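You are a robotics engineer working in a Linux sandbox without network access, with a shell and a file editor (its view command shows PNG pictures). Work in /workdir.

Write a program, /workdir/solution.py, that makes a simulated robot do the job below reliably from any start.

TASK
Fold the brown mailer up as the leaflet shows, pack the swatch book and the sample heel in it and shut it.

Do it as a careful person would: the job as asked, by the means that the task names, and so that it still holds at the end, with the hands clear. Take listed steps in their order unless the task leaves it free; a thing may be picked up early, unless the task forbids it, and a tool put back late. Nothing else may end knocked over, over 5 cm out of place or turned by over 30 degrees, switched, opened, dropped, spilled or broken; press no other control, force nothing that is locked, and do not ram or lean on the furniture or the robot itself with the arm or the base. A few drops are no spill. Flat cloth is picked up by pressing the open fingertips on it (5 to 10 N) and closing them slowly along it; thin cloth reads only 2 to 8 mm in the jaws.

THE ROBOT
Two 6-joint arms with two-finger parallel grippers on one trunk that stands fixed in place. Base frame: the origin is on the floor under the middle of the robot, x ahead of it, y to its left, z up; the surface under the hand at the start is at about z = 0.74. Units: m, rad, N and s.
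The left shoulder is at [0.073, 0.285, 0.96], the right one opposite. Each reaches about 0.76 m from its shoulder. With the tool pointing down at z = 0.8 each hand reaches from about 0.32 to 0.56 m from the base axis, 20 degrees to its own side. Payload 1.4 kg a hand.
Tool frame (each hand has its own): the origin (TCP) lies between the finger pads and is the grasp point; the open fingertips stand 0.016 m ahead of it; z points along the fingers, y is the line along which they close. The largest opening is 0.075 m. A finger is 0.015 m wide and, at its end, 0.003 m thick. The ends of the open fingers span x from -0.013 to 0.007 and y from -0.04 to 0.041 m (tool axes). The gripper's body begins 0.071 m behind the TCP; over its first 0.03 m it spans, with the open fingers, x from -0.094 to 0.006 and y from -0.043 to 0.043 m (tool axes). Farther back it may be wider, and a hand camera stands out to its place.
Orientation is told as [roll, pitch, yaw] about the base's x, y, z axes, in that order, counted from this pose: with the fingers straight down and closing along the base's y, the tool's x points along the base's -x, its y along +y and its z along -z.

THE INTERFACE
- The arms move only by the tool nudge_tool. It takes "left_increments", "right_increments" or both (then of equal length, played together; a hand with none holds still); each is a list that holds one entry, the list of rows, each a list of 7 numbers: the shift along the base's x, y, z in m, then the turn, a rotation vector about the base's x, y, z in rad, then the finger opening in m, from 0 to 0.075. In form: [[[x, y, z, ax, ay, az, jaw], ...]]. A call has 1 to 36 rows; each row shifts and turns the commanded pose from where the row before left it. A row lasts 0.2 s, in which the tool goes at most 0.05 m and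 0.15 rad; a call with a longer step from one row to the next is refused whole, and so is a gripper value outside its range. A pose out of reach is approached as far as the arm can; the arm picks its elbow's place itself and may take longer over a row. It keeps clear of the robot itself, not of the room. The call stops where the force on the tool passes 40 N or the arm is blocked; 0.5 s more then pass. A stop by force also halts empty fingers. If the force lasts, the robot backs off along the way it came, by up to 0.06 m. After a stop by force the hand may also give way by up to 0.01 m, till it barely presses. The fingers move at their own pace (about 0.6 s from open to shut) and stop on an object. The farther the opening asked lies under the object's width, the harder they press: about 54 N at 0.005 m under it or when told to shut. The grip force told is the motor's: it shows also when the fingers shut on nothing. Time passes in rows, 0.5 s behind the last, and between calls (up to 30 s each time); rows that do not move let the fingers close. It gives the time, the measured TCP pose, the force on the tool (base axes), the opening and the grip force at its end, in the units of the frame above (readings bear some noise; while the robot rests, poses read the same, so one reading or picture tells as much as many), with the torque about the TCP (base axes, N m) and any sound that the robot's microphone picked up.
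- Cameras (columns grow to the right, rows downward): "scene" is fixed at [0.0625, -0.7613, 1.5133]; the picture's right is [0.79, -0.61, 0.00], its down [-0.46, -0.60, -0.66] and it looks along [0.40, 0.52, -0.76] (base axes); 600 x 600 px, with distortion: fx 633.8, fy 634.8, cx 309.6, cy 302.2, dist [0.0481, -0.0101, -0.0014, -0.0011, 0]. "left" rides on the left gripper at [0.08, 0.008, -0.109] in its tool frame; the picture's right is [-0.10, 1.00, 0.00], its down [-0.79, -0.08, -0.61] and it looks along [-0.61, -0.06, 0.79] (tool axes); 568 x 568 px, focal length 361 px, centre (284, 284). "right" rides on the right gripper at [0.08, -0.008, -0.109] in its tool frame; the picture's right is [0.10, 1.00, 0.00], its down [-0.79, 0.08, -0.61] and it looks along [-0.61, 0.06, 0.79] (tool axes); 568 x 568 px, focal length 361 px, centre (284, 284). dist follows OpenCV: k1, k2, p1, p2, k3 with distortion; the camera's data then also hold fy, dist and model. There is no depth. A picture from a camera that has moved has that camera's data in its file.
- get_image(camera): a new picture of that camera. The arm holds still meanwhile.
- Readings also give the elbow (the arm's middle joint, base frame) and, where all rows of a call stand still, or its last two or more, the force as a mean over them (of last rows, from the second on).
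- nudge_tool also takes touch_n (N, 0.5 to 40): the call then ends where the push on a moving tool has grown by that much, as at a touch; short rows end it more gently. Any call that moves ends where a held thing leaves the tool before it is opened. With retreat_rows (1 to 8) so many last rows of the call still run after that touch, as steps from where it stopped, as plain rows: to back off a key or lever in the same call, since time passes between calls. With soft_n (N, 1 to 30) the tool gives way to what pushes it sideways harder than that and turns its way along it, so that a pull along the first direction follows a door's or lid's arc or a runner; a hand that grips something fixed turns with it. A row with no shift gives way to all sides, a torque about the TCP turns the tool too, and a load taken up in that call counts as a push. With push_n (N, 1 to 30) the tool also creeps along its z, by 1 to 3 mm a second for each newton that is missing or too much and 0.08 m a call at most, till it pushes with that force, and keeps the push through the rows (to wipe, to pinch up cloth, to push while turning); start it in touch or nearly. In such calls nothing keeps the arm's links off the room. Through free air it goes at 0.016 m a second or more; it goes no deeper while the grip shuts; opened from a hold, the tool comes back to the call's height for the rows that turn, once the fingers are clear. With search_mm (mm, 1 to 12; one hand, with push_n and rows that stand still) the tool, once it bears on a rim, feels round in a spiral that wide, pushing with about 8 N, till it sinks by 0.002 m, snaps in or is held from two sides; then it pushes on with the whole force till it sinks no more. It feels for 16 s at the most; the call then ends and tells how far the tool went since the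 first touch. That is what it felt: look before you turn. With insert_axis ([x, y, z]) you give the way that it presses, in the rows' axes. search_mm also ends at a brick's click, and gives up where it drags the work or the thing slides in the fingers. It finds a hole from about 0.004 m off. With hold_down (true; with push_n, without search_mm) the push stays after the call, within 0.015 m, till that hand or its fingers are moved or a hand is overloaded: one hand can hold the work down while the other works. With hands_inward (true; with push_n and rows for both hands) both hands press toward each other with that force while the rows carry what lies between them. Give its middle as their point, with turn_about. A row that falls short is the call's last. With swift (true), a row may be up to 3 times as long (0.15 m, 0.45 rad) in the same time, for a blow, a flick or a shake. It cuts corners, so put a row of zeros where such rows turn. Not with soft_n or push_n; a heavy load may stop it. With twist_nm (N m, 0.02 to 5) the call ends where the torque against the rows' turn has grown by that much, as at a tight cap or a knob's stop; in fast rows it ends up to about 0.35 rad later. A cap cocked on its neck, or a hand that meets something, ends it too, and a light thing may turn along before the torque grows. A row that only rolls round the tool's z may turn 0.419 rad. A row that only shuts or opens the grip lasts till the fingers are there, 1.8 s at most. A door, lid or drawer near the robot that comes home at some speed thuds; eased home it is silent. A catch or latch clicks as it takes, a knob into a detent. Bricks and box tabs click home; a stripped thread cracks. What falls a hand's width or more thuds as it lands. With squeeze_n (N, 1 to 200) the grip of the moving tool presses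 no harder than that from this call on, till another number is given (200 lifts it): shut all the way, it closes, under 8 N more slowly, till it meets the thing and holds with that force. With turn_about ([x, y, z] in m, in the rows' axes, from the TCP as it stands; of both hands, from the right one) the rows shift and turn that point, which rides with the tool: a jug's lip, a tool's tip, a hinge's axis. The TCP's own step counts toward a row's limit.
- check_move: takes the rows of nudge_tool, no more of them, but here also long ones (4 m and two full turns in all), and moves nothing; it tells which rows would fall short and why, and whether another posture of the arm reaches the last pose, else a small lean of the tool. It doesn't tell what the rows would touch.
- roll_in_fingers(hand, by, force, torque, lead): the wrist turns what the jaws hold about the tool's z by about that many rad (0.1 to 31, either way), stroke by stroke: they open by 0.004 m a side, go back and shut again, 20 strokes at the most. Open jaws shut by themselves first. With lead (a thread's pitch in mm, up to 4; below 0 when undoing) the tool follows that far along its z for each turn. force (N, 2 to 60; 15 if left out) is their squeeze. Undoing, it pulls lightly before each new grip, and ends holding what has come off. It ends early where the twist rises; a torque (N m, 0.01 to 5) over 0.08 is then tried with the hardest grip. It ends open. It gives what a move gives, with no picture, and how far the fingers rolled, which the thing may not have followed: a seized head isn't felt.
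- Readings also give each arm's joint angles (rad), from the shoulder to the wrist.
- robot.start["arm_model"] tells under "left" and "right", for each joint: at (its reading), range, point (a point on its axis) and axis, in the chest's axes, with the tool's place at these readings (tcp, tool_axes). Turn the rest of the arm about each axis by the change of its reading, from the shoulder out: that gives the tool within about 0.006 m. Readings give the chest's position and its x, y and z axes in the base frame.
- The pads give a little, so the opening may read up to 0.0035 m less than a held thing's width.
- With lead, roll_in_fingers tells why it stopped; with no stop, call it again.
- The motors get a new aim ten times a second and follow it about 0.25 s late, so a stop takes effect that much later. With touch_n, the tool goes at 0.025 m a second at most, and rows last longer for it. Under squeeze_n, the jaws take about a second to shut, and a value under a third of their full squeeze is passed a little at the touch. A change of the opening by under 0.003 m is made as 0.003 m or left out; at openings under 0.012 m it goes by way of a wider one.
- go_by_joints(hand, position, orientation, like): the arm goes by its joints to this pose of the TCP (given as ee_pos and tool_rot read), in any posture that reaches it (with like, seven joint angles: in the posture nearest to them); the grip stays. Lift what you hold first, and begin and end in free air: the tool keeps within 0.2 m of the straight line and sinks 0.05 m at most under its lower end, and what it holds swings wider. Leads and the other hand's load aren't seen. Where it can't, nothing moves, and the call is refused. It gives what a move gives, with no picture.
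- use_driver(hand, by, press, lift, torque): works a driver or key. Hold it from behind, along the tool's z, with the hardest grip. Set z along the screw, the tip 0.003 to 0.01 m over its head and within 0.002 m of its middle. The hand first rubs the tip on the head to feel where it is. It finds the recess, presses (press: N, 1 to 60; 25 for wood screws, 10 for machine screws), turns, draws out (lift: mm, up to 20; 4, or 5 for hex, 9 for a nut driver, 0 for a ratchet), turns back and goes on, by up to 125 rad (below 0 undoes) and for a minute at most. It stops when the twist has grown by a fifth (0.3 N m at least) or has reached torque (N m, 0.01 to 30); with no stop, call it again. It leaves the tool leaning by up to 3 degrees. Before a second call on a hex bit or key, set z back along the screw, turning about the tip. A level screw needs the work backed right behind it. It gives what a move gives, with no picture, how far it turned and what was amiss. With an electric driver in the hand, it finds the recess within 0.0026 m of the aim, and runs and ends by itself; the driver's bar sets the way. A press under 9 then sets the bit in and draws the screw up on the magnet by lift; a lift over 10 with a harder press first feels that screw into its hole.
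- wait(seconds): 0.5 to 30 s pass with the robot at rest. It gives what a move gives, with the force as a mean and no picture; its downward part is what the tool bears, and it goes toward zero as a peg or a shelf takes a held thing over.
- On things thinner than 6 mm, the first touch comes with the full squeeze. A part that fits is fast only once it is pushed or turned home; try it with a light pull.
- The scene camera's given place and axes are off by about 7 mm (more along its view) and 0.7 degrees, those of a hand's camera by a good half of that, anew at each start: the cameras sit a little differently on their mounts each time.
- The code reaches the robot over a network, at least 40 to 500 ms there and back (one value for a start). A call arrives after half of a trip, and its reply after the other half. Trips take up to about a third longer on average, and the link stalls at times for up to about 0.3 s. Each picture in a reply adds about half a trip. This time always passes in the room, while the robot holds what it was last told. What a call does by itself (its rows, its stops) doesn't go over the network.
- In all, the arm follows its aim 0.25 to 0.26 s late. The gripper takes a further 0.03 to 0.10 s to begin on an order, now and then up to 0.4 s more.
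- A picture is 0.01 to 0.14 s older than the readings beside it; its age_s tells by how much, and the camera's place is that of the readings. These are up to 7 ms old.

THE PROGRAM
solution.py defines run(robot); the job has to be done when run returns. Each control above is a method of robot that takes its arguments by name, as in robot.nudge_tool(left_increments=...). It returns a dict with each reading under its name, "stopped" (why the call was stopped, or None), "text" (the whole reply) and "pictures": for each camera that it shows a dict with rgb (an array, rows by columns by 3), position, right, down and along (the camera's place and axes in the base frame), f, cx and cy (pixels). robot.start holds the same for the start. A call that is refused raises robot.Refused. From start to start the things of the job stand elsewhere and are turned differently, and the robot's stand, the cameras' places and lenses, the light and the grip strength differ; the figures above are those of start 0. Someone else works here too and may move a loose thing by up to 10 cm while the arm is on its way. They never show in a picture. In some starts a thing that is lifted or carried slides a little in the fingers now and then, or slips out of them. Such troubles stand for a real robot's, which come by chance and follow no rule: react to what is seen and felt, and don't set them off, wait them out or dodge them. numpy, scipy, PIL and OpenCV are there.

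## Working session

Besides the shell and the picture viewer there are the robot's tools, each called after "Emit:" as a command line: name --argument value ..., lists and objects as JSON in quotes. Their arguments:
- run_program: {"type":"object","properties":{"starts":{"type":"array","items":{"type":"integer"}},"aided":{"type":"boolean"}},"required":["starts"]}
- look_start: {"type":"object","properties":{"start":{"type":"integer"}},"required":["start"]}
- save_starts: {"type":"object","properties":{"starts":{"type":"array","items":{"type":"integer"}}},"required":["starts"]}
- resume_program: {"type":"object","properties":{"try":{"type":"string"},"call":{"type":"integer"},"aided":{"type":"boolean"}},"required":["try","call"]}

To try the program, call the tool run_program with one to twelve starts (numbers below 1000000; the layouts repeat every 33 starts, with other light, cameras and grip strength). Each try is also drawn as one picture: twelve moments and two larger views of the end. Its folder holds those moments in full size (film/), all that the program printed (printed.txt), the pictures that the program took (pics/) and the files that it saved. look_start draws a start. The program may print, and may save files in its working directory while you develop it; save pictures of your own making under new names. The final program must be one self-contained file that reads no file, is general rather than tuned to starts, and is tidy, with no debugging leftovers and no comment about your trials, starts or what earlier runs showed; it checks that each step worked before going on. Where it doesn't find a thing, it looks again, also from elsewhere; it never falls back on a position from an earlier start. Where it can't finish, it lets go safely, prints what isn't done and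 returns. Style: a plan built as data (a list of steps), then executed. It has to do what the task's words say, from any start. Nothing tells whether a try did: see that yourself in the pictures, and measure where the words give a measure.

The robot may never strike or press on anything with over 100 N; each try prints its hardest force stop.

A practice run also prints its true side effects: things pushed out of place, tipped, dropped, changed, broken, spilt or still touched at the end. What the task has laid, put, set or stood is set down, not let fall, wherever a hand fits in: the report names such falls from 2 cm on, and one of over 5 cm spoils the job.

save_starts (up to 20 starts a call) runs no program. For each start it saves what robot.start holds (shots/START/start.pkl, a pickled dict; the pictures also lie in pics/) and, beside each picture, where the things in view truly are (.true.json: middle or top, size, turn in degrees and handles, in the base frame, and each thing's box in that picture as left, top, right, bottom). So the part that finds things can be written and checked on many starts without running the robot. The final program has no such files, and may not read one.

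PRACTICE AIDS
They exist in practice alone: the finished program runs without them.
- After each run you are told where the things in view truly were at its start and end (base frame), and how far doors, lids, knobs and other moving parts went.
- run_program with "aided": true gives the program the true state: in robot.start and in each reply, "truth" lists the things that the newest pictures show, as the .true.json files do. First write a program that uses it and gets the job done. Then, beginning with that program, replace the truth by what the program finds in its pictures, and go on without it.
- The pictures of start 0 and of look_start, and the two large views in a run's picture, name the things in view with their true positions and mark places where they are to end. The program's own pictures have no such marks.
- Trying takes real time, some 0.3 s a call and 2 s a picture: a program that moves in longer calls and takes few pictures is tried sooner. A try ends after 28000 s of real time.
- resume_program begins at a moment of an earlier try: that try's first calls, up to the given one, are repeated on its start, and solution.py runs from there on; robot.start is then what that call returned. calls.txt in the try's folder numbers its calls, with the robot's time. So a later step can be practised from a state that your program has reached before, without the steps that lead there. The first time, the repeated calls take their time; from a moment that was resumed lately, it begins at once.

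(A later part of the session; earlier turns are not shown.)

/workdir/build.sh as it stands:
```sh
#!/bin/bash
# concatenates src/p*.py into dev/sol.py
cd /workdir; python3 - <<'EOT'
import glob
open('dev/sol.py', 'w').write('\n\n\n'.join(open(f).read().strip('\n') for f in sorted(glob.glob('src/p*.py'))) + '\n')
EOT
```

```bash
cd /workdir; cat go.sh lg.sh sm.sh; ls dev; cat dev/stub.py 2>/dev/null | head -150; ls runs/110_start134; ls runs/110_start134/pics | tail
```

```text
#!/bin/bash
# go.sh LAST [TRY FIRST [PATCH]]: stub solution.py that runs the real program with logging
cd /workdir; ./build.sh
cat > solution.py <<EOT
import sys; sys.path.insert(0, '/workdir/dev')
import devrun; devrun.OPT.update(last=int('$1'), resume='$2', first=int('0$3'), patch='$4')
run = devrun.run
EOT
[ -n "$2" ] && cd dev && python3 -c "
import pickle, glob, sol
f = glob.glob('/workdir/runs/$2*/state.pkl')[0]; print(f.split('/')[-2], 'call', pickle.load(open(f, 'rb'))[sum(sol.PLAN, [])[int('$3')].name][0])"
true
#!/bin/bash
# lg.sh RUNPREFIX [first last]: the log of these steps
cd /workdir; for d in $([ -d runs/$1 ] && echo runs/$1 || ls -d runs/$1*); do echo "#### $d"; awk -v a=${2:-0} -v b=${3:-99} '/^== /{on=($2>=a && $2<=b)} on' $d/log.txt | grep -v "take:2\|release:.*\] *$\|LOOK[0-9]* d[-0-9,]* *$\|let_go.*\] *$" | sed 's/ g0.0//g; s/(the readings.*//; s/; the commanded pose.*//; s/roll_side_wall/roll/; s/\(\]\) [lr]\[-[67][0-9],[45][0-9][^]]*g2\.[0-9]\]/\1/'; done
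#!/bin/bash
# sm.sh PREFIX: one-line summaries
for d in /workdir/runs/$1*; do echo "$(basename $d) $(grep -o 'book=[^ ]*' $d/log.txt | tail -1) $(grep -o 'heel=[^ ]*' $d/log.txt | tail -1) $(grep -o '@[-0-9,]*' $d/log.txt | tail -1) tuck:$(awk '/^== 26/,/^== 27/' $d/log.txt | grep -v LOOK | grep -o ' lid=[0-9]*' | tail -2 | tr -d '\n') miss:$(grep MISS $d/log.txt | awk '{printf " %s",$2}') maxF:$(grep -o 'F[lr][-0-9,]*=[0-9]*' $d/log.txt | cut -d= -f2 | sort -n | tail -1) tilt:$(grep -o 'TILT[0-9]*' $d/log.txt | cut -c5- | sort -n | tail -1)"; done
__pycache__
blank.py
cache
cal.pkl
col.json
col.py
coll.pkl
coll2.pkl
coll_a.pkl
coll_b.pkl
devrun.py
dry.py
e1.py
e10.py
e11.py
e11b.py
e12.py
e13.py
e14.py
e15.py
e2.py
e3.py
e4.py
e5.py
e6.py
e7.py
e8.py
e9.py
ed.py
errs.py
f1.py
f2.py
f3.py
fake.py
fine.py
g0.py
g1.py
g2.py
g3.py
g4.py
g5.py
h1.py
h2.py
i1.py
i2.py
i3.py
i4.py
i5.py
j1.py
j2.py
j3.py
j4.py
j5.py
j6.py
k1.py
kin.py
low.pkl
low.py
low2.py
margins.py
mont.py
off.py
once.py
opt.py
ov.py
rect.py
rig.py
s1.py
s2.py
s3.py
s30.py
s31.py
s32.py
s33.py
s34.py
s4.py
s5.py
scan.py
shirt.py
sk.py
sol.py
t1.py
t10.py
t11.py
t12.py
t13.py
t14.py
t15.py
t16.py
t17.py
t18.py
t19.py
t2.py
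t20.py
t21.py
t22.py
t23.py
t24.py
t25.py
t26.py
t27.py
t3.py
t4.py
t5.py
t6.py
t7.py
t8.py
t9.py
u1.py
u10.py
u11.py
u2.py
u3.py
u4.py
u5.py
u6.py
u7.png
u7.py
u8.pkl
u8.py
u9.py
v1.png
v1.py
v10.py
v11.py
v12.py
v2.png
v2.py
v3.py
v4.py
v5.py
v6.py
v7.py
v8.py
v9.py
vis.py
w.py
w1.py
w2.py
w3.py
w4.py
w5.py
w6.py
w7.py
calls.txt
film
film.png
pics
printed.txt
solution.py
637_right.json
637_right.png
638_scene.json
638_scene.png
644_left.json
644_left.png
645_right.json
645_right.png
646_scene.json
646_scene.png
```

```bash
cd /workdir; cat src/p1.py src/p3.py
```

```text
"""Folds the brown mailer, packs the swatch book and the sample heel in it and shuts it.

Lengths are in mm and forces in N. Places are in the robot's base frame, but with z = 0 on the
table top. Joint angles are in rad, all other angles in degrees. The plan is at the end.
"""
import re
from collections import Counter, namedtuple
from contextlib import suppress
from copy import copy
from itertools import product

import cv2
import numpy as np
from scipy.optimize import least_squares
from scipy.spatial import cKDTree
from scipy.spatial.transform import Rotation

# ------------------------------------------------------------------------------------ geometry

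X, Y, Z = np.eye(3)
ZERO = np.zeros(3)
TABLE_HEIGHT = 740.0


def sin(angle):
    return np.sin(np.radians(angle))


def cos(angle):
    return np.cos(np.radians(angle))


def wrapped(angle, period=360):
    return (angle + period / 2) % period - period / 2


def unit(vector):
    return np.asarray(vector, float) / np.linalg.norm(vector)


def rotation(vector):
    return cv2.Rodrigues(np.array(vector, float))[0]


def rotation_vector(matrix):
    return Rotation.from_matrix(matrix).as_rotvec()


def heading(yaw):
    return rotation(np.radians(yaw) * Z)


def from_robot(position):
    return 1000 * np.asarray(position, float) - TABLE_HEIGHT * Z


def tool_axes(pointing, camera_side):
    z = unit(pointing)
    y = unit(np.cross(z, camera_side))
    return np.column_stack([np.cross(y, z), y, z])


def placed(points, pose):
    """Points of a thing that lies on the table at pose = (x, y, yaw)."""
    return np.asarray(points) @ heading(pose[2]).T + (pose[0], pose[1], 0)


def grid(*values):
    return np.stack(np.meshgrid(*values, indexing="ij"), -1).astype(float)


def blend(value, table):
    """Interpolates the rows of a table by its first column."""
    first, *others = np.transpose(table)
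    return [np.interp(value, first, column) for column in others]


# ---------------------------------------------------------------------------------------- arms

class Trouble(Exception):
    """A step can't go on as planned."""


# A posture, the extra joint travel that makes the soft arm push there, and the finger opening.
Key = namedtuple("Key", "joints push jaw")


class Arm:
    """One arm: its kinematics, its calibration, its last reading and its last command."""

    AXES = (Z, Y, Y, Y, X, Z)
    LINKS = ((20, 0, 0), (0, 0, 264), (-60, 0, 245), (0, 0, 74), (0, 0, 0), (44, 0, 182.3))
    RANGE = np.array([(-2.5, -1.53, 0.04, -1.53, -1.53, -2.05), (2.5, 2.05, 3.05, 1.53, 1.53, 2.05)])
    STIFFNESS = 1000 * np.array([80, 75, 80, 11, 11, 10])
    TIP_AHEAD = 16.0

    def __init__(self, name, start):
        self.name = name
        self.side = 1 if name == "left" else -1
        self.base = from_robot((0.06, 0.3 * self.side, 0.96))
        self.set_errors(np.zeros(15))
        self.read(start)
        self.aim = Key(None, 0, min(self.gap, 75.0))
        self.slacken()
        self.watching = False
        eye, axes = camera_pose(start["pictures"][name])
        tip, tool = self.reading
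        self.mount = tool.T @ (eye - tip), tool.T @ axes

    def set_errors(self, errors):
        self.joint_error, self.base_error, self.mount_shift, self.mount_turn = np.split(errors, (6, 9, 12))

    def read(self, reply):
        tool = Rotation.from_euler("xyz", reply[self.name + "_tool_rot"]).as_matrix() * (-1, 1, -1)
        self.reading = from_robot(reply[self.name + "_ee_pos"]) + self.TIP_AHEAD * tool[:, 2], tool
        self.gap = 1000 * reply[self.name + "_finger_gap"]

    def slacken(self):
        """Takes the place where the arm is as its command."""
        self.command, self.aim = self.reading, Key(self.inverse(*self.reading), 0, self.aim.jaw)

    def aim_at(self, key):
        """Takes a key as the command; gives the TCP's shift, its turn and the jaw's way."""
        (old_tip, old_tool), old_jaw = self.command, self.aim.jaw
        self.command = tip, tool = self.chain(np.clip(key.joints + key.push, *self.RANGE))[:2]
        self.aim, self.watching = key._replace(jaw=np.clip(key.jaw, 0, 75)), False
        shift = tip - old_tip - self.TIP_AHEAD * (tool - old_tool)[:, 2]
        return shift, rotation_vector(tool @ old_tool.T), (old_jaw, self.aim.jaw)

    def chain(self, joints):
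        """The fingertip, the tool's axes and each joint's point and axis, without calibration."""
        point, tool, hinges = self.base, np.eye(3), []
        for axis, link, angle in zip(self.AXES, self.LINKS, joints):
            hinges.append((point, tool @ axis))
            tool = tool @ rotation(angle * axis)
            point = point + tool @ link
        return point, tool, hinges

    def inverse(self, tip, tool):
        wrist = tip - tool @ self.LINKS[5] - self.base
        swing = np.arctan2(wrist[1], wrist[0])
        pitch, lean, roll = Rotation.from_matrix(rotation(-swing * Z) @ tool).as_euler("YXZ")
        pitch %= 2 * np.pi
        out = np.hypot(*wrist[:2]) - self.LINKS[0][0] - self.LINKS[3][2] * np.sin(pitch)
        up = wrist[2] - self.LINKS[3][2] * np.cos(pitch)
        upper, fore = np.linalg.norm(self.LINKS[1:3], axis=1)
        bend = np.arccos(np.clip((out**2 + up**2 - upper**2 - fore**2) / (2 * upper * fore), -1, 0.995))
        shoulder = np.arctan2(out, up) - np.arctan2(fore * np.sin(bend), upper + fore * np.cos(bend))
        elbow = bend - np.arctan2(self.LINKS[2][0], self.LINKS[2][2])
        return np.array([swing, shoulder, elbow, pitch - shoulder - elbow, lean, roll])

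    def true_pose(self, reading):
        tip, tool, _ = self.chain(self.inverse(*reading) + self.joint_error)
        return tip + self.base_error, tool

    def true_camera(self, eye, axes):
        offset, turn = self.mount
        tool = axes @ turn.T
        tip, tool = self.true_pose((eye - tool @ offset, tool))
        return tip + tool @ (offset + self.mount_shift), tool @ rotation(self.mount_turn) @ turn

    def key(self, tip, tool, jaw=0.0, loads=()):
        """The key that truly puts the fingertip there while it exerts the (point, force) loads."""
        joints = self.inverse(tip - self.base_error, tool)
        torques = [sum(np.cross(at - self.base_error - point, force) @ axis for at, force in loads)
                   for point, axis in self.chain(joints)[2]]
        return Key(joints - self.joint_error, np.array(torques) / self.STIFFNESS, jaw)

    def backed(self, key, distance):
        """The unloaded key so far behind another, along the fingers."""
        tip, tool, _ = self.chain(key.joints)
        return Key(self.inverse(tip - distance * tool[:, 2], tool), 0, key.jaw)

    def astray(self):
        """How far the fingertip is from its key, or from where the key's push would take it on."""
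        way = np.linspace(self.chain(self.aim.joints)[0], self.command[0], 10)
        return np.linalg.norm(way - self.reading[0], axis=1).min()

    def leeway(self, key):
        """How far the joints stay from the ends of their ranges, and the elbow from being stretched."""
        return min(*(key.joints - self.RANGE[0]), *(self.RANGE[1] - key.joints), key.joints[2] - 0.35)

    def view_key(self, eye, target, camera_side):
        """The key from which the hand's camera looks at a target."""
        offset, turn = self.mount
        tool = tool_axes(np.subtract(target, eye), camera_side) @ tool_axes(turn[:, 2], X).T
        return self.key(eye - tool @ offset, tool, 75)


class Body:
    """Moves the two arms through lists of keys."""

    def __init__(self, robot):
        self.robot = robot
        self.arms = {name: Arm(name, robot.start) for name in ("left", "right")}
        self.heard = ""

    def listen(self, reply):
        for arm in self.arms.values():
            arm.read(reply)
        self.heard += str(reply.get("heard") or "")

    def wait(self, seconds):
        self.listen(self.robot.wait(seconds=seconds))

    def move(self, paths, step=12, hold=1, **options):
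        """Goes in straight lines, by at most step mm a row, then stands still for hold rows.

        The robot stops, and both arms go slack, when card slides from between two fingers or
        jolts a hand that only holds. The move is then taken up again where it was.
        """
        holding = {arm: [arm.aim] for arm in self.arms.values() if np.any(arm.aim.push) and arm not in paths}
        harmless = ["left the tool"] + [f"({arm.name} hand): the force" for arm in holding]
        for count in range(6):
            rows, stages = self.rows(paths, step, hold)
            stop, row = self.send(rows, options)
            if not stop:
                if max(arm.astray() for arm in paths) < 32:
                    return
                raise Trouble("something holds a hand back")
            for arm in self.arms.values() if "now the measured" in stop else paths:
                arm.slacken()
            if not any(words in stop for words in harmless):
                break
            if count > 1 and stages[row] == stages[-1] and not holding:
                return
            paths = {arm: keys[stages[row]:] or keys[-1:] for arm, keys in {**holding, **paths}.items()}
        raise Trouble(stop)

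    @staticmethod
    def rows(paths, step, hold):
        """The rows for each arm, and the index of the key that each row leads to."""
        rows, stages = {arm: [] for arm in paths}, []
        for stage in range(max(map(len, paths.values()))):
            legs = [arm.aim_at(keys[min(stage, len(keys) - 1)]) for arm, keys in paths.items()]
            count = 1 + int(max(max(np.linalg.norm(shift) / step, np.linalg.norm(turn) / 0.14)
                                for shift, turn, _ in legs))
            stages += [stage] * count
            for arm, (shift, turn, jaws) in zip(paths, legs):
                rows[arm] += [np.r_[shift / count / 1000, turn / count, jaw / 1000].tolist()
                              for jaw in np.linspace(*jaws, count + 1)[1:]]
        for arm in paths:
            rows[arm] += [[0.0] * 6 + rows[arm][-1][6:]] * hold
        return rows, stages + stages[-1:] * hold

    def allows(self, arm, key):
        """Whether an arm would get to a key while it keeps clear of the robot."""
        shift, turn, _ = copy(arm).aim_at(key)
        row = np.r_[shift / 1000, turn, key.jaw / 1000].tolist()
        return arm.leeway(key) > 0.1 and "every row" in self.robot.check_move(**{arm.name + "_increments": [[row]]})["text"]

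    def send(self, rows, options):
        """Gives why the robot stopped short, if it did, and in which row."""
        for first in range(0, max(map(len, rows.values())), 36):
            increments = {arm.name + "_increments": [rows[arm][first:first + 36]] for arm in rows}
            try:
                reply = self.robot.nudge_tool(**increments, **options)
            except self.robot.Refused as refusal:
                return str(refusal), first
            self.listen(reply)
            if reply["stopped"]:
                row = re.search(r"row (\d+)", reply["stopped"])
                return reply["stopped"], first + int(row[1]) - 1 if row else first
            if "short by" in reply["text"]:
                return "the arm can't get there", first
        return None, None

    def swing(self, paths, hold=0):
        """Goes through free air, turning the joints evenly from key to key."""
        fine = {}
        for arm, keys in paths.items():
            joints, jaw, fine[arm] = arm.inverse(*arm.command), arm.aim.jaw, []
            for key in keys:
                count = 1 + int(np.abs(key.joints - joints).max() / 0.12)
                fine[arm] += [Key(joints + (key.joints - joints) * part, 0, jaw + (key.jaw - jaw) * part)
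                              for part in np.linspace(0, 1, count + 1)[1:]]
                joints, jaw = key.joints, key.jaw
        self.move(fine, step=45, hold=hold)


# ------------------------------------------------------------------------------------- looking

FOOTPRINT = np.concatenate(list(SAMPLES.values()))[::10, 0]
ARM_SPREADS = np.r_[np.radians([1, 1, 1.5, 3, 3, 3]), [10] * 3, [4] * 3, np.radians([0.5] * 3)]


def locate_camera(view, pose):
    """Corrects a view by the flat blank; gives the weights that its shift and turn deserve."""
    spreads = np.r_[[1e-3] * (3 + len(PANELS)), [30] * 3, [6] * 3]
    fit = fit_outline([view], pose, {}, spreads, (50, 50, 40, 40, 30, 30, 20, 14, 10, 8, 6, 5, 4, 4))
    noise = np.diag(np.square([0.5] * 3 + [0.1] * 3))
    return np.linalg.inv(np.linalg.cholesky(np.linalg.inv(fit.information[-6:, -6:]) + noise))


def calibrate(shots, pose):
    """Fits each arm's errors to its views of the flat blank; gives the blank's pose and the misfits."""
    located = [(arm, view, locate_camera(view, pose)) for arm, views in shots.items() for view in views]

    def misses(values):
        for arm, errors in zip(shots, values[3:].reshape(len(shots), -1)):
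            arm.set_errors(errors * ARM_SPREADS)
        found = []
        for arm, view, weights in located:
            eye, axes = arm.true_camera(*view.as_read)
            seen = placed(view.eye - placed(ZERO, pose), pose * (1, 1, 0) + values[:3])
            turn = rotation_vector(axes @ (heading(values[2]) @ view.axes).T)
            found.append(weights @ np.r_[eye - seen, np.degrees(turn)])
        return np.array(found)

    values, trust = np.zeros(3 + len(ARM_SPREADS) * len(shots)), 1
    for _ in range(4):
        values = least_squares(lambda guess: np.r_[(trust * misses(guess)).ravel(), guess[3:]], values, max_nfev=4).x
        misfits = np.linalg.norm(misses(values), axis=1, keepdims=True)
        trust = 1 / np.hypot(1, misfits / 5)
    return pose + values[:3], misfits


class Job:
    """The body and what it has seen of the mailer, the things to pack and the table."""

    def __init__(self, robot):
        self.body = Body(robot)
        self.arms = self.body.arms
        self.scene_camera = camera_pose(robot.start["pictures"]["scene"])
        self.pose = None
        self.angles = dict.fromkeys(PANELS, 0.0)
        self.home = set()
        self.places = {}
        self.free = np.zeros(CELLS.shape[:2], bool)
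        self.hold = self.holder = None

    def hand(self, name, pose=None):
        return Hand(self.body, self.arms[name], self.pose if pose is None else pose)

    def view(self, camera):
        view = View(self.body.robot.get_image(camera=camera)["pictures"][camera])
        view.eye, view.axes = self.arms[camera].true_camera(*view.as_read) if camera in self.arms else self.scene_camera
        return view

    def view_from(self, arm, spin, eye, target):
        """A hand's view from a place on its own side, with its camera spun out from the robot's side."""
        key = arm.view_key(np.multiply(eye, (1, arm.side, 1)), target, (-cos(spin), arm.side * sin(spin), 0))
        self.body.swing({arm: [key]}, hold=1)
        return self.view(arm.name)

    def views(self):
        return [self.view(name) for name, arm in self.arms.items() if arm.watching] + [self.view("scene")]

    def note_free(self, views):
        for view in views:
            self.free |= view.sees("table", CELLS) > 0

    def note_covered(self, outline):
        """Counts the table under one of the job's own things as free."""
        mask = np.zeros(self.free.shape, np.uint8)
        cv2.fillPoly(mask, [np.rint((outline - CELLS[0, 0])[:, 1::-1] / CELL).astype(np.int32)], 1)
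        self.free |= cv2.dilate(mask, np.ones((3, 3), np.uint8)) > 0

    def blocked(self, points):
        """How many of these points are not over free table."""
        return np.sum(~pixels(self.free, (points - CELLS[0, 0])[:, 1::-1] / CELL))

    def look(self, expected=(), shares=(1,), more_views=None):
        """Sees anew where the mailer is and how it is folded; gives how far it has moved.

        Creases that were worked on may have gone any of these shares of the way to their expected angles.
        """
        views, expected = self.views() + (more_views or []), dict(expected)
        guesses = [{name: angle + share * (expected.get(name, angle) - angle) for name, angle in self.angles.items()}
                   for share in shares]

        def best_fit(pose, *rivals):
            fits = [fit_mailer(views, pose, angles, expected) for angles in guesses]
            return max([*rivals, *fits], key=lambda fit: fit.agreement)

        fit = best_fit(self.pose)
        for bare, reach, turn in ((0.02, 120, 40), (0.1, 320, 180)):
            if fit.bare > bare:
                fit = best_fit(search_pose(views, guesses[0], self.pose, reach, turn), fit)
        if fit.bare > 0.2:
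            raise Trouble("the mailer doesn't look as it should")
        moved = apart(fit.pose, self.pose)
        self.pose, self.angles = np.r_[fit.pose[:2], wrapped(fit.pose[2])], fit.angles
        return moved


def apart(pose, other):
    """About how far the walls move between two poses of the mailer."""
    return np.linalg.norm(np.subtract(pose, other) * (1, 1, 2))
```

```bash
cd /workdir; cat dev/devrun.py; cat src/p4.py; sed -n 270,349p src/p6.py
```

```text
"""runs dev/sol.py with truth logging, state pickling and resume"""
import sys, pickle, inspect, time, traceback, glob
import numpy as np, cv2, sol
from sol import *
np.set_printoptions(precision=1, suppress=True, linewidth=200)
OPT = dict(big=22, force=False, resume=None, first=0, last=99, patch=None)
def short(n): return ''.join(w[0] for w in n.split('_')) if '_' in n else n
class Proxy:
    def __init__(s, robot):
        s.r, s.Refused, s.n, s.T, s.fresh = robot, robot.Refused, 0, {}, set(); s.start = s.take(dict(robot.start)); s.pics = []; s.clock = 0
    def take(s, r):
        L = r.pop('truth', None) or []; s.clock = r.get('clock', getattr(s, 'clock', 0))
        N = {t['name'].replace('brown mailer ', '').replace('lid wing', 'wing').replace('tuck ', '').replace('wall top', 'top').replace(' wall', '').replace(' ', '_'): t for t in L}
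        s.T.update(N); s.fresh = set(N); return r
    def __getattr__(s, name):
        def call(**k):
            s.n += 1; r = s.take(dict(getattr(s.r, name)(**k)))
            if name == 'get_image': s.pics.append(k['camera'])
            if 'left_force' in r: s.last = r
            if r.get('stopped') or 'short by' in r['text']: log('  STOP', r.get('stopped'), *[str(v)[-160:] for kk, v in r.items() if kk != 'text' and 'short by' in str(v)], show=True)
            if r.get('heard'): log('  HEARD', r['heard'])
            return r
        return call
    def angles(s): return {k: t['now'] for k, t in s.T.items() if 'now' in t}
    def pose(s):
        m = s.T.get('brown_mailer'); return np.array([m['centre'][0] * 1000, m['centre'][1] * 1000, (m['yaw'] + 270) % 360 - 180]) if m else np.zeros(3)
LOG = None
def log(*a, show=False):
    t = ' '.join(map(str, a)); LOG.write(t + '\n'); LOG.flush()
    if show: print(t[:170])
I = lambda v: ','.join('%d' % round(x) for x in v)
def run(robot):
    global LOG
    LOG = open('log.txt', 'w'); P = Proxy(robot); states = {}; seen = {}; looks = []
    if OPT['patch']: __import__(OPT['patch'])
    if OPT['resume']:
        states = pickle.load(open(glob.glob('/workdir/runs/%s*/state.pkl' % OPT['resume'])[0], 'rb')); name = OPT.get('state') or sum(sol.PLAN, [])[OPT['first']].name
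        P.n, P.T, data = states[name]; job = pickle.loads(data); job.body.robot = P; job.places = dict(zip((BOOK, HEEL), job.places.values())); states = {k: v for k, v in states.items() if v[0] <= P.n}; job.home = getattr(job, 'home', None) or {n + '_inner' for n in getattr(job, 'clicked', ())}
    else: job = Job(P)
    def changes():
        out = []
        for k, v in P.angles().items():
            if abs(v - seen.get(k, 0)) > 1.5: out.append('%s=%.0f' % (short(k), v)); seen[k] = v
        if apart(P.pose(), seen.get('pose', ZERO)) > 2.5: seen['pose'] = P.pose(); out.append('@' + I(P.pose()))
        for k in ('swatch_book', 'sample_heel'):
            c = np.r_[np.multiply(P.T[k]['centre'], 1000), P.T[k]['yaw'], P.T[k].get('tilt', 0)] if k in P.T else np.zeros(5)
            if np.abs(c - seen.get(k, 0)).max() > 2.5: seen[k] = c; out.append(k[-4:] + '=' + I(c))
        if 'orange_t-shirt' in P.T:
            t = P.T['orange_t-shirt']; c = 1000 * np.array([t['centre'], t['neck'], *t['own_corners']]); c0 = seen.setdefault('shirt0', c)
            if np.abs(c - seen.get('shirt', c0)).max() > 2.5: seen['shirt'] = c; out.append('SHIRT' + I(np.linalg.norm(c - c0, axis=1)))
        t = P.T.get('brown_mailer', {}).get('tilt', 0)
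        return ' '.join(out) + (' TILT%d' % t if t > 1 else '')
    def where(): f = [f for f in inspect.stack(0)[2:] if f.function not in ('move', 'swing', 'enter', 'leave', 'follow')][0]; return '%s:%d' % (f.function, f.lineno - f.frame.f_code.co_firstlineno)
    _move, _wait, _look, _carry, _views, _let = Body.move, Body.wait, Job.look, sol.attempt, Job.views, sol.let_go
    def move(s, paths, **o):
        try: _move(s, paths, **o)
        finally:
            t = ''
            for a, keys in paths.items():
                if job.pose is not None and o.get('step', 0) < 40:
                    h = job.hand(a.name); want = (a.true_pose(a.chain(keys[-1].joints)[:2])[0] - h.origin) @ h.axes
                    rot = np.degrees(rotation_vector(a.reading[1] @ a.chain(keys[-1].joints)[1].T)) @ h.axes * a.side
                    t += ' %s[%s e%s g%.1f%s%s]' % (a.name[0], I(h.tip()), I(h.tip() - want), a.gap, (' r' + I(rot)) * bool(np.abs(rot).max() > 3), (' F' + I(np.array(P.last[a.name + '_force']) @ h.axes) + ' S%d' % P.last[a.name + '_finger_force']) * bool(OPT.get('force')))
            for a in s.arms.values():
                F = np.array(P.last[a.name + '_force'])
                if np.linalg.norm(F) > OPT['big'] and job.pose is not None and np.linalg.norm(F - seen.get(a.name, 0)) > 3: t += ' F%s%s=%d' % (a.name[0], I(F @ job.hand(a.name).axes), np.linalg.norm(F)); seen[a.name] = F
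            c = changes()
            if c or t: log(' #%d %s%s %s' % (P.n, where(), t, c))
    def wait(s, t): _wait(s, t); log(' #%d wait %s %s' % (P.n, t, changes()))
    def views(s): V = _views(s); looks.append(dict(n=P.n, pose=s.pose, angles=dict(s.angles), cams=[(c, v.eye, v.axes) for c, v in zip(P.pics[-len(V):], V)], pic=len(P.pics), truth=(P.pose(), P.angles()))); return V
    def look(s, expected=(), *more):
        try: return _look(s, expected, *more)
        finally:
            A = P.angles(); looks[-1].update(expected=dict(expected), fit=(s.pose, dict(s.angles)))
            log(' #%d LOOK%d %s' % (P.n, len(looks) - 1, 'd' + I(s.pose - P.pose())), ' '.join('%s=%.0f(%.0f)' % (short(k), v, A.get(k, 0)) for k, v in s.angles.items() if k in expected or abs(v - A.get(k, 0)) > 5), changes())
    _sight = sol.sighting; sights = []
    def sight(thing, views, room, last, *more):
        p = _sight(thing, views, room, last, *more); t = P.T.get(thing.name.replace(' ', '_')); t = np.r_[np.multiply(t['centre'][:2], 1000), t['yaw']] if t else ZERO
        sights.append(dict(thing=thing.name, cams=[(v.i, v.eye, v.axes) for v in views], room=room, last=last, found=p, truth=t, pose=job.pose, angles=dict(job.angles))); pickle.dump(sights, open('sights.pkl', 'wb'))
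        log(' #%d SIGHT%d %s n%d last %s -> %s true %s' % (P.n, len(sights) - 1, thing.name[-4:], len(views), I(last), p is not None and I(p), I(t))); return p
    _view = Job.view
    def view(s, camera): v = _view(s, camera); v.i = len(P.pics) - 1; return v
    sol.sighting, Job.view = sight, view
    def let_go(job): log('  TROUBLE', sys.exc_info()[1], show=True); _let(job)
    STEPS = sum(sol.PLAN, []); begun = []
    def carry(step, job):
        i = [s.name for s in STEPS].index(step.name)
        if i < OPT['first'] and not begun: return None
        if step.name not in begun: job.body.robot = None; states[step.name] = (P.n, dict(P.T), pickle.dumps(job)); job.body.robot = P
        elif step.done(job): return None
        begun.append(step.name); pickle.dump(states, open('state.pkl', 'wb')); pickle.dump(looks, open('looks.pkl', 'wb'))
        if i > OPT['last']: raise SystemExit
        log('== %d %s (#%d, %.0f s)' % (i, step.name, P.n, P.clock)); problem = _carry(step, job)
        if problem: log('  MISS', i, step.name, show=True)
        return problem
    Body.move, Body.wait, Job.look, Job.views, sol.let_go, sol.attempt = move, wait, look, views, let_go, carry
    try:
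        for stage in sol.PLAN:
            failure = sol.carry_out(stage, job)
            if failure: log('FAILED', failure[0].name, failure[1], show=True); _let(job); break
        else: log('DONE', show=True)
    except SystemExit: pass
    except Exception: log(traceback.format_exc()); print(traceback.format_exc()[-500:])
    pickle.dump(looks, open('looks.pkl', 'wb')); log('END #%d' % P.n, ' '.join('%s=%.0f' % (short(k), v) for k, v in sorted(P.angles().items()) if abs(v) > 2), show=True)
# --------------------------------------------------------------------------------------- hands

def attitude(slope, yaw=0, roll=0, tipped=0):
    """The way the fingers point and the side their camera is on, in a Hand's axes.

    The fingers point inward, down by slope and toward the lid by yaw. The camera is on the
    robot's side, or rolled underneath from there. All that is then tipped toward the robot.
    """
    pointing = np.array([sin(yaw) * cos(slope), -cos(yaw) * cos(slope), -sin(slope)])
    level = np.array([-cos(yaw), -sin(yaw), 0])
    camera_side = level * cos(roll) + np.cross(pointing, level) * sin(roll)
    return np.array([pointing, camera_side]) @ rotation(np.radians(tipped) * Y)


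def on_panel(panel, spot, **angles):
    """Where a spot of the flat blank is at these angles, and the way its panel folds there."""
    turn, shift = panel_frames(ZERO, angles)[panel]
    return turn @ spot + shift, turn[:, 2]


class Hand:
    """An arm at work on a thing, in that thing's axes u, w and z.

    w runs toward the arm's own side, so the mailer's near panels are always the left_ ones.
    """

    def __init__(self, body, arm, pose):
        self.body, self.arm, self.pose = body, arm, np.array(pose, float)
        self.origin, self.axes = placed(ZERO, pose), heading(pose[2]) * (1, arm.side, 1)

    def place(self, point):
        return self.origin + self.axes @ point

    def key(self, tip, directions, force=ZERO, jaw=0, loads=None):
        loads = [(self.place(at), self.axes @ push) for at, push in loads or [(tip, force)]]
        return self.arm.key(self.place(tip), tool_axes(*directions @ self.axes.T), jaw, loads)

    def push(self, contact, directions, force=0):
        tip, way = contact
        return self.key(tip, directions, force * way)

    def span(self, loads, pointing, camera_side):
        """The key with one fingertip at each of two (point, force) loads."""
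        (first, _), (second, _) = loads
        side = np.cross(second - first, pointing)
        directions = np.array([pointing, side * np.sign(side @ camera_side)])
        return self.key((first + second) / 2, directions, jaw=np.linalg.norm(second - first), loads=loads)

    def tip(self):
        return (self.arm.true_pose(self.arm.reading)[0] - self.origin) @ self.axes

    def move(self, *keys, **options):
        self.body.move({self.arm: keys}, **options)

    def follow(self, *keys):
        """Stops at each key, and makes up for how far the soft arm lags there by up to 5 N more push."""
        limit, lag = 5000 * np.array([0.45, 0.45, 0.35, 0.25, 0.2, 0.06]) / Arm.STIFFNESS, 0
        for key in keys:
            self.move(key._replace(push=key.push + lag))
            lag = np.clip(lag + 0.8 * (key.joints - self.arm.inverse(*self.arm.reading)), -limit, limit)

    def swing(self, *keys):
        self.body.swing({self.arm: keys})

    def enter(self, key, distance=70):
        self.swing(self.arm.backed(key, distance))

    def leave(self, *keys, distance=70):
        self.move(*keys, self.arm.backed(keys[-1], distance), step=20, hold=0)


def watch(job, *names):
    """Takes hands up and aside, to where their cameras see the mailer."""
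    hands = [job.hand(name, ZERO) for name in names if not job.arms[name].watching]
    if hands:
        job.body.swing({hand.arm: [hand.key((390, 230, 235), attitude(80, 0, 90))] for hand in hands}, hold=1)
    for hand in hands:
        hand.arm.watching = True
        if np.linalg.norm(hand.arm.command[0] - hand.arm.reading[0]) > 8:
            hand.arm.slacken()


def approach(job, name, key_for, distance):
    """Brings a hand to short of a key on the mailer, and follows if the mailer is moved meanwhile."""
    for _ in range(4):
        hand = job.hand(name)
        hand.enter(key_for(hand), distance)
        if not any(arm.watching for arm in job.arms.values()) or job.look() < 10:
            return job.hand(name)
        watch(job, name)
    raise Trouble("the mailer doesn't stay where it is")


class Press(namedtuple("Press", "arm spot attitude force")):
    """Shut fingers that hold the card down on the table."""

    def key(self, hand, share=1.0, brace=0, height=0):
        return hand.key((*self.spot, CARD + height), attitude(*self.attitude), (0, -brace, -share * self.force))

    def take(self, job):
        hand = approach(job, self.arm, lambda hand: self.key(hand, 0), 100)
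        hand.move(self.key(hand, 0, height=25), step=30, hold=0)
        hand.move(*[self.key(hand, share) for share in (0, 0.5, 1)])
        return hand

    def release(self, hand):
        hand.leave(self.key(hand, 0.5), self.key(hand, 0), self.key(hand, 0, height=20), distance=80)


def check_pinched(hand, panel):
    if not 0.8 < hand.arm.gap < 6:
        raise Trouble(f"the {panel} isn't between the fingers")


class Grip(namedtuple("Grip", "arm x angle height slope")):
    """Fingers that take the front wall, slide the mailer to x and hold it down there."""

    def key(self, hand, share=1.0, brace=0, angle=None, jaw=0):
        angle = angle or self.angle
        tip, _ = on_panel("front", (-64 - self.height, 54, CARD / 2), front=angle)
        return hand.key(tip, attitude(self.slope, 0, 90, 90 - angle), (0, -brace, -share * 20), jaw)

    def take(self, job):
        angle = self.angle if job.home else np.clip(job.angles["front"], 65, 80)
        hand = approach(job, self.arm, lambda hand: self.key(hand, 0, angle=angle, jaw=55), 110)
        hand.move(self.key(hand, 0, angle=angle, jaw=55), step=15, hold=0)
        hand.move(self.key(hand, 0, angle=angle, jaw=20), self.key(hand, 0, angle=angle), hold=3, squeeze_n=200)
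        check_pinched(hand, "front wall")
        hand = job.hand(self.arm, (self.x, roomy_pose(job, (400, 0, 0))[1], 0))
        hand.move(self.key(hand, 0.05))
        hand.move(self.key(hand))
        return hand

    def release(self, hand):
        hand.move(self.key(hand, 0))
        hand.move(self.key(hand, 0, jaw=55), hold=2)
        hand.leave(self.key(hand, 0, angle=82, jaw=55), distance=110)


def change_hold(job, hold):
    if job.hold not in (None, hold):
        job.hold.release(job.holder)
        if not hold or hold.arm != job.hold.arm:
            watch(job, job.hold.arm)
        job.hold = None
    if job.hold != hold:
        job.holder, job.hold = hold.take(job), hold


def let_go(job):
    """Eases both hands off whatever they touch, from wherever they are, and takes them away."""
    for arm in sorted(job.arms.values(), key=lambda arm: job.hold is not None and arm.name == job.hold.arm):
        if not arm.watching:
            here = Key(arm.inverse(*arm.reading), 0, arm.aim.jaw)
            opened = here._replace(jaw=arm.gap + 20 * (arm.gap > 1))
            for key in (here, opened, arm.backed(opened, 70), arm.backed(opened, 140)):
                with suppress(Trouble):
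                    job.body.move({arm: [key]}, step=15, hold=2, squeeze_n=200)
            with suppress(Trouble):
                watch(job, arm.name)
    job.hold = None
    def behind(angle, force=0, gap=3.5):
        bend = force * cos(angle)
        contact = on_panel("left_wing", (183, 132, -gap), back=90 + 0.3 * bend, lid=2 * bend, left_wing=angle)
        return hand.push(contact, attitude(30, 16 + angle / 40), force)

    if job.angles[hand.arm.name + "_wing"] < 45:
        crease_wing(job, hand)
    hand.enter(behind(30, gap=20))
    hand.move(behind(30, gap=20), behind(45, gap=8), step=20, hold=0)
    hand.follow(*[behind(angle, 2.5) for angle in (60, 80, 100, 125, 149)])
    job.body.wait(6)
    hand.leave(behind(125), behind(100), behind(80, gap=10), distance=90)
    watch(job, hand.arm.name)
    return [job.view_from(hand.arm, 130, (job.pose[0] - 30, 50, 390), hand.place((64, 65, 100)))]


def draw_near(job, grip):
    change_hold(job, grip)
    change_hold(job, None)
    job.look()


def is_near(job, grip):
    return apart(job.pose, (grip.x, job.pose[1], 0)) < 25


class Backstop(namedtuple("Backstop", "arm")):
    """A finger on the table behind the back wall."""

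    WAY = ((70, 190, 100), (88, 128, 65), (88, 25, 25), (77, 25, 8), (77, 25, 2))

    def take(self, job):
        hand = approach(job, self.arm, lambda hand: hand.key(self.WAY[0], attitude(33, 20)), 60)
        keys = [hand.key(tip, attitude(33)) for tip in self.WAY]
        hand.move(*keys[:3], step=25, hold=0)
        hand.move(*keys[3:], hand.key(self.WAY[-1], attitude(33), -8 * Z), step=10)
        return hand

    def release(self, hand):
        hand.leave(*[hand.key(tip, attitude(33)) for tip in reversed(self.WAY)])


# The lid's and the flap's angles, the fingers' forces on them, the finger's spot on the flap and
# how far the lid bends away from the other finger.
TUCK_SWEEP = ((0, 57, 0, 1.5, 46, 10), (8, 63, 0, 2, 46, 10), (14, 75, 0, 2.8, 45, 8), (18, 90, 0, 3.5, 44, 6),
              (24, 103, 1, 4.2, 42, 3), (32, 112, 2, 4.6, 41, 2.5), (42, 115, 2.2, 4.6, 40, 2.5),
              (52, 115, 2.2, 4.6, 39, 2.5), (61, 114, 2.2, 4.8, 36, 2.5), (69, 112, 2.2, 5, 32, 2.5))


def tuck_lid(job, hand):
    """With one finger on the lid and one on the flap, swings the lid down and steers the flap inside."""
    def astride(lid, flap, lid_force, flap_force, along, lid_gap, flap_gap=2):
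        angles, pointing = dict(back=90, lid=lid, flap=flap), attitude(28, min(0.15 * lid, 9))[0]
        first, first_way = on_panel("lid", (np.interp(flap, (60, 110), (233, 224)), 45, -lid_gap), **angles)
        second, second_way = on_panel("flap", (251.5 + along, 45, -flap_gap), **angles)
        skew = Y * ((second - first) @ pointing) / pointing[1] / 2
        loads = [(first + skew, lid_force * first_way), (second - skew, flap_force * second_way)]
        return hand.span(loads, pointing, first_way + second_way)

    lid, flap = np.clip(job.angles["lid"], 0, 45), np.clip(job.angles["flap"] - 5, 55, 80)
    hand.enter(astride(lid, flap, 0, 0, 44, 10, 9), 90)
    hand.move(astride(lid, flap, 0, 0, 44, 10, 9), step=15)
    hand.follow(*[astride(*np.maximum(row, (lid - 8, flap, 0, 0, 0, 0))) for row in TUCK_SWEEP])
    hand.move(astride(73, 103, 3, 0, 24, 2.5, 9), astride(76, 100, 3, 0, 20, 2.5, 20), step=8, hold=0)
    hand.follow(*[astride(lid, 176 - lid, 3, 0, 96 - lid, 2.5, 20) for lid in (77, 79, 81)])
    job.body.wait(2)
    hand.leave(astride(70, 90, 0, 0, 5, 20, 25), astride(55, 90, 0, 0, 5, 20, 25), distance=90)


def press_lid(job, hand):
    def on_lid(angle, force=0, gap=0.5):
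        return hand.push(on_panel("lid", (227, 0, -gap), back=90, lid=angle), attitude(73), force)

    start = min(job.angles["lid"], 75)
    hand.swing(on_lid(start, gap=70), on_lid(start, gap=30))
    hand.move(on_lid(start, gap=5), on_lid(77, 3), on_lid(84, 4), on_lid(90, 5), on_lid(90, 9), step=8)
    job.body.wait(5)
    if hand.tip()[2] < 72:
        job.home.add("lid")
    hand.move(on_lid(90), on_lid(85, gap=80), hold=0)
```

```bash
cd /workdir; cat src/p2.py
```

```text
# -------------------------------------------------------------------------------------- mailer

# The flat blank, seen from the middle of its base: u runs toward the lid, v to the left.
Panel = namedtuple("Panel", "parent hinge axis corners")
CARD = 3.0


def both_sides(half):
    return half + [(u, -v) for u, v in reversed(half)]


def blank_panels():
    def panel(parent, hinge, axis, outline):
        corners = np.array([[(u, v, z) for u, v in outline] for z in (0, CARD)], float)
        return Panel(parent, np.array([*hinge, CARD / 2]), axis, corners)

    def both_ends(half):
        return half + [(-u, v) for u, v in reversed(half)]

    panels = {
        "base": panel(None, (0, 0), ZERO, both_sides([(-64, 103.5), (64, 103.5)])),
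        "front": panel("base", (-64, 0), Y, both_sides([(-127, 99.4), (-64, 99.4)])),
        "back": panel("base", (64, 0), -Y, both_sides([(64, 99.4), (127.4, 99.4)])),
        "lid": panel("back", (127.4, 0), -Y, both_sides([(127.4, 92.6), (251.5, 92.6)])),
        "flap": panel("lid", (251.5, 0), -Y, both_sides([(251.5, 87.5), (290.2, 87.5), (301.4, 81.2), (307.6, 70)])),
    }
    ear = [(67.5, 99.4), (125, 99.4), (122.6, 134.4), (108.9, 159.7), (71, 159.7), (67.5, 156.5)]
    wing = [(127.5, 92.6), (244.4, 92.6), (225.5, 145.9), (181.7, 145.9), (161.6, 134.4), (144.7, 121.5), (135.1, 110)]
    inner = [(61.3, 173.1), (58.5, 233.7), (46.9, 233.7), (43.8, 236.5), (23.4, 236.5), (20.3, 233.7)]
    for side, sign in (("left_", 1), ("right_", -1)):
        for name, parent, outline in (
                ("front_ear", "front", [(-u, v) for u, v in ear]),
                ("back_ear", "back", ear),
                ("outer", "base", both_ends([(65.5, 103.5), (65.5, 166.6)])),
                ("top", side + "outer", both_ends([(61.5, 166.6), (61.3, 173.1)])),
                ("inner", side + "top", both_ends(inner)),
                ("wing", "lid", wing)):
            outline = [(u, sign * v) for u, v in outline]
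            panels[side + name] = panel(parent, outline[0], sign * X, outline)
    return panels


def outline_samples(corners):
    """Points along the edges of both faces of a panel, each with a close neighbour."""
    pairs = []
    for start, end in zip(corners.reshape(-1, 3), np.roll(corners, -1, 1).reshape(-1, 3)):
        length = np.linalg.norm(end - start)
        pairs.append(start + (end - start) * (np.arange(1, length, 2)[:, None, None] + [[0], [0.1]]) / length)
    return np.concatenate(pairs)


def hangs_on(name, crease):
    return name == crease or (name is not None and hangs_on(PANELS[name].parent, crease))


PANELS = blank_panels()
FIRST_CORNERS = np.cumsum([0] + [panel.corners.size // 3 for panel in PANELS.values()])
SAMPLES = {name: outline_samples(panel.corners) for name, panel in PANELS.items()}
MOVED_BY = np.repeat([[hangs_on(name, crease) for crease in PANELS] for name in PANELS],
                     [len(points) for points in SAMPLES.values()], 0)


def panel_frames(pose, angles):
    """For each panel the turn and shift that take it from the flat blank to where it is."""
    frames = {None: (heading(pose[2]), placed(ZERO, pose))}
    for name, panel in PANELS.items():
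        turn, shift = frames[panel.parent]
        fold = rotation(np.radians(angles.get(name, 0)) * panel.axis)
        frames[name] = turn @ fold, turn @ (panel.hinge - fold @ panel.hinge) + shift
    del frames[None]
    return frames


def panel_corners(pose, angles):
    return np.concatenate([PANELS[name].corners.reshape(-1, 3) @ turn.T + shift
                           for name, (turn, shift) in panel_frames(pose, angles).items()])


def by_panel(corners):
    return [corners[first:last] for first, last in zip(FIRST_CORNERS, FIRST_CORNERS[1:])]


# -------------------------------------------------------------------------------------- vision

CELL = 10
CELLS = grid(np.arange(0, 900, CELL), np.arange(-750, 750, CELL), [0])[:, :, 0]


def camera_pose(picture):
    axes = np.column_stack([picture["right"], picture["down"], picture["along"]])
    return from_robot(picture["position"]), Rotation.from_matrix(axes).as_matrix()


def pixels(image, points):
    column, row = np.clip(np.rint(points), 0, np.subtract(image.shape[1::-1], 1)).astype(int).T
    return image[row, column]


def hull_of(mask):
    """The convex area that the solid parts of a mask span."""
    hull, points = np.zeros(mask.shape, np.uint8), cv2.findNonZero(cv2.erode(mask.astype(np.uint8), np.ones((5, 5))))
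    if points is not None:
        cv2.fillConvexPoly(hull, cv2.convexHull(points), 1)
    return hull > 0


class View:
    """A picture sorted by colour, with the outline of the card against the green table."""

    def __init__(self, picture):
        self.as_read = self.eye, self.axes = camera_pose(picture)
        self.focal = np.array([picture["f"], picture.get("fy", picture["f"])])
        self.centre = np.array([picture["cx"], picture["cy"]]) - 0.5
        rgb = np.asarray(picture["rgb"], np.float32)
        if picture.get("dist") is not None:
            lens = np.vstack([np.column_stack([np.diag(self.focal), self.centre]), Z])
            rgb = cv2.undistort(rgb, lens, np.asarray(picture["dist"], float))
        red, green, blue = np.log(cv2.GaussianBlur(rgb, (0, 0), 1.0) + 4).transpose(2, 0, 1)
        redness, yellowness, light = red - green, green - blue, green - 5.0
        table = (redness < -0.12) & (yellowness > 0.06)
        if table.sum() > 2000:
            redness += -0.27 - np.median(redness[table])
            yellowness += 0.17 - np.median(yellowness[table])
            light -= np.median(light[table])
        brown, vivid = (redness > 0.03) & (yellowness > 0.13), yellowness + redness / 2 > 0.52
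        white = (np.abs(redness + 0.01) < 0.09) & (np.abs(yellowness - 0.02) < 0.11) & (light > 0)
        table, card = (redness < -0.14) & (yellowness > 0.07), brown & ~vivid
        within = hull_of(table & (light > -0.7))
        self.colours = {"table": table, "card": card, "ground": table | card, "beyond": ~(within | table | card),
                        "orange": brown & vivid & within, "white": white & within,
                        "known": table | card | (brown | white) & within}
        both = np.dstack([card, table]).astype(np.uint8)
        self.evidence = cv2.erode(both, np.ones((4, 4), np.uint8))[::3, ::3].copy()
        self.outline, self.normals = self.card_outline(redness + 0.06)

    def card_outline(self, level):
        inside = (level > 0).astype(np.uint8)
        rim = inside > cv2.erode(inside, cv2.getStructuringElement(cv2.MORPH_CROSS, (3, 3)))
        points = np.argwhere(rim)[::2, ::-1].astype(float)
        slope = np.dstack(np.gradient(level)[::-1])
        normals = -pixels(cv2.GaussianBlur(slope, (0, 0), 1.2), points)
        normals /= np.linalg.norm(normals, axis=1, keepdims=True) + 1e-9
        good = np.all([pixels(self.colours[colour], points + offset * normals)
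                       for colour, offset in (("card", -4), ("card", -2), ("table", 3), ("table", 4.5))], 0)
        fall = np.maximum(-(pixels(slope, points) * normals).sum(1), 0.02)
        points += normals * (np.minimum(pixels(level, points) / fall, 1) + 0.26)[:, None]
        return points[good], normals[good]

    def project(self, points):
        local = (points - self.eye) @ self.axes
        return local[..., :2] / np.maximum(local[..., 2:], 10) * self.focal + self.centre

    def sees(self, colour, points):
        """Which points of a grid lie in front of that colour."""
        image = self.colours[colour].astype(np.uint8)
        return cv2.remap(image, self.project(points).astype(np.float32), None, cv2.INTER_NEAREST)

    def behind(self, corners):
        """How much card and how much table show where panels with these corners would."""
        mask = np.zeros(self.evidence.shape[:2], np.uint8)
        for points in by_panel((self.project(corners) * 8 / 3).astype(np.int32)):
            cv2.fillConvexPoly(mask, cv2.convexHull(points), 1, cv2.LINE_8, 3)
        return np.multiply(cv2.mean(self.evidence, mask)[:2], cv2.countNonZero(mask))

    def match(self, corners, samples, reach):
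        """Pairs seen outline points with samples on the model's silhouette."""
        mask = np.zeros(self.colours["card"].shape, np.uint8)
        for points in by_panel(np.rint(self.project(corners) * 8).astype(np.int32)):
            low, high = points.reshape(2, -1, 2)
            for face in (low, high, *np.stack([low, high, np.roll(high, 1, 0), np.roll(low, 1, 0)], 1)):
                cv2.fillPoly(mask, [face], 1, cv2.LINE_8, 3)
        points, neighbours = self.project(samples).transpose(1, 0, 2)
        normals = (neighbours - points)[:, ::-1] * (1, -1)
        normals /= np.linalg.norm(normals, axis=1, keepdims=True) + 1e-9
        outward = pixels(mask, points - 1.6 * normals).astype(int) - pixels(mask, points + 1.6 * normals)
        normals *= outward[:, None]
        rim = np.flatnonzero(outward)
        tree = cKDTree(np.c_[points[rim], 1.5 * reach * normals[rim]])
        distance, nearest = tree.query(np.c_[self.outline, 1.5 * reach * self.normals], distance_upper_bound=reach)
        paired = rim[nearest[distance < reach]]
        return paired, normals[paired], ((points[paired] - self.outline[distance < reach]) * normals[paired]).sum(1)


def agreement(views, corners):
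    card, table = sum(view.behind(corners) for view in views)
    return card - table


# bare is the share of the fitted mailer in whose place the views show table.
Fit = namedtuple("Fit", "pose angles information agreement bare")


def fit_outline(views, pose, angles, spreads, reaches=(24, 16, 12, 8, 6, 5, 4, 4)):
    """Fits the mailer's pose, its creases and the cameras to the outlines that the views show.

    spreads tells how far off these may be: x, y, yaw, each panel's angle, then each camera's
    shift and turn. The views are corrected in place.
    """
    start = np.r_[pose, [angles.get(name, 0) for name in PANELS]]
    change, size = np.zeros(len(spreads)), len(start)
    for reach in reaches:
        frames, corners = panel_frames(pose, angles), panel_corners(pose, angles)
        samples = np.concatenate([SAMPLES[name] @ turn.T + shift for name, (turn, shift) in frames.items()])
        hinges = [(placed(ZERO, pose), Z)] + [(turn @ PANELS[name].hinge + shift, turn @ PANELS[name].axis)
                                              for name, (turn, shift) in frames.items()]
        twists = np.radians([np.r_[np.cross(point, axis), axis] for point, axis in hinges])
        information = np.diag(np.power(spreads, -2.0))
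        gradient = information @ change
        for index, view in enumerate(views):
            which, normals, misses = view.match(corners, samples, reach)
            points = samples[which, 0]
            local = (points - view.eye) @ view.axes
            across = normals * view.focal / local[:, 2:]
            pull = np.c_[across, -(across * local[:, :2]).sum(1) / local[:, 2]] @ view.axes.T
            slopes = np.zeros((len(which), len(spreads)))
            slopes[:, :size] = np.c_[pull[:, :2], np.c_[pull, np.cross(points, pull)] @ twists.T]
            slopes[:, 3:size] *= MOVED_BY[which]
            slopes[:, size + 6 * index:][:, :6] = -np.c_[pull, np.radians(np.cross(points - view.eye, pull))]
            weighted = slopes.T * 0.1 / ((reach / 6) ** 2 + misses**2)
            information, gradient = information + weighted @ slopes, gradient + weighted @ misses
        update = -np.linalg.solve(information, gradient)
        change += update
        pose, angles = (start + change[:size])[:3], dict(zip(PANELS, (start + change[:size])[3:]))
        for view, (shift, turn) in zip(views, update[size:].reshape(-1, 2, 3)):
            view.eye, view.axes = view.eye + shift, rotation(np.radians(turn)) @ view.axes
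    card, table = sum(view.behind(panel_corners(pose, angles)) for view in views)
    return Fit(pose, angles, information, card - table, (table + 1) / (card + table + 1))


def fit_mailer(views, pose, angles, unsure):
    """Fits the mailer near a pose; the unsure creases may be at any angle."""
    views, angles = [copy(view) for view in views], dict(angles)
    cameras = [1.5, 1.5, 1.5, 0.2, 0.2, 0.2] * len(views)
    if unsure:
        pose = fit_outline(views, pose, angles, np.r_[20, 20, 10, [1] * len(PANELS), cameras], (24, 16, 8)).pose
    for name, usual in [(name, angles[name]) for name in unsure] * 2:
        angles[name] = max(usual + np.arange(-120, 61, 10), key=lambda angle: agreement(
            views, panel_corners(pose, {**angles, name: angle})) - 0.7 * abs(angle - usual))
    return fit_outline(views, pose, angles, np.r_[20, 20, 10, [6] * len(PANELS), cameras])


def best_pose(score, guess, spans, steps):
    """The pose with the highest score within spans of a guess, sought in ever finer steps."""
    best = guess + grid(*[np.arange(-span, span + 1, step) for span, step in zip(spans, steps)])
    for keep in (8, 4, 2, 1):
        best = sorted(np.unique(best.reshape(-1, 3), axis=0), key=score)[-keep:]
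        steps = np.divide(steps, 2)
        best = np.array([candidate + steps * grid(*[(-1, 0, 1)] * 3) for candidate in best])
    return max(best.reshape(-1, 3), key=score)


def search_pose(views, angles, pose, reach, turn):
    """The pose within reach and turn of a guess at which the mailer best covers the card seen."""
    shape = panel_corners(ZERO, angles)
    return best_pose(lambda tried: agreement(views, placed(shape, tried)), pose, (reach, reach, turn), (40, 40, 20))


class Thing:
    """A flat thing to pack, given by half of its outline; it has its colour at these levels."""

    HEIGHT = 17

    def __init__(self, name, colour, levels, half):
        self.name, self.colour, self.levels = name, colour, levels
        corners = np.array([(u, v, 0) for u, v in both_sides(half)], float)
        self.length, self.width, _ = np.ptp(corners, axis=0)
        self.rim = outline_samples(corners[None])[::3, 0]

    def outline(self, margin):
        return self.rim * (1 + 2 * margin / np.array([self.length, self.width, 1]))

    def shell(self, *margins):
        return np.array([self.outline(margin) + level * Z for margin, level in product(margins, self.levels)])


BOOK = Thing("swatch book", "white", [Thing.HEIGHT], [(-50, 22), (50, 22)])
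HEEL = Thing("sample heel", "orange", [2, Thing.HEIGHT], [(-32, 3), (-29, 12), (-23, 20), (-12, 26), (0, 28), (32, 26.5)])


def candidates(thing, view, room, expected):
    """The poses in the room's cells at which a view shows something like a thing, each with its likeness.

    Likeness is 2 where the thing's colour fills its outline and ends there.
    """
    def share(colour, points, pose):
        return view.sees(colour, placed(points, pose)).mean()

    def lead(pose, points=thing.shell(-8, -4, -2, -1, 0)):
        return share(thing.colour, points, pose) - share("ground", points, pose)

    def likeness(pose):
        beside = placed([thing.outline(6), thing.outline(6) + thing.HEIGHT * Z], pose)
        known, own, beyond = (view.sees(colour, beside) for colour in ("known", thing.colour, "beyond"))
        return share(thing.colour, thing.shell(-8, -5, -3), pose) + (known - own + beyond / 2).max(0).mean()

    own = view.sees(thing.colour, CELLS + thing.HEIGHT * Z).astype(float)
    ring = np.abs(np.linalg.norm(grid(range(-8, 9), range(-8, 9)), axis=2) - 7) < 1
    around = cv2.filter2D(own, -1, ring / ring.sum()) * (np.linalg.norm((CELLS - expected)[..., :2], axis=2) > 15)
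    promise = room * (cv2.blur(own, (5, 5)) - 2 * around)
    for _ in range(3):
        if promise.max() < 0.2:
            break
        guess = CELLS.reshape(-1, 3)[promise.argmax()]
        pose = best_pose(lead, best_pose(lead, guess, (24, 24, 90), (12, 12, 30)), (3, 3, 180), (3, 3, 10))
        yield pose, likeness(pose)
        promise[np.linalg.norm(CELLS - guess, axis=2) < 40] = 0


def sighting(thing, views, room, expected):
    """The pose at which the views show a thing; the farther from the expected one, the more plainly they have to."""
    found = [(likeness - np.interp(np.hypot(*(pose - expected)[:2]), (15, 40, 110, 140), (1.35, 1.6, 1.7, 1.83)), pose)
             for view in views for pose, likeness in candidates(thing, view, room, expected)]
    return max([(0, None)] + found, key=lambda rated: rated[0])[1]
```

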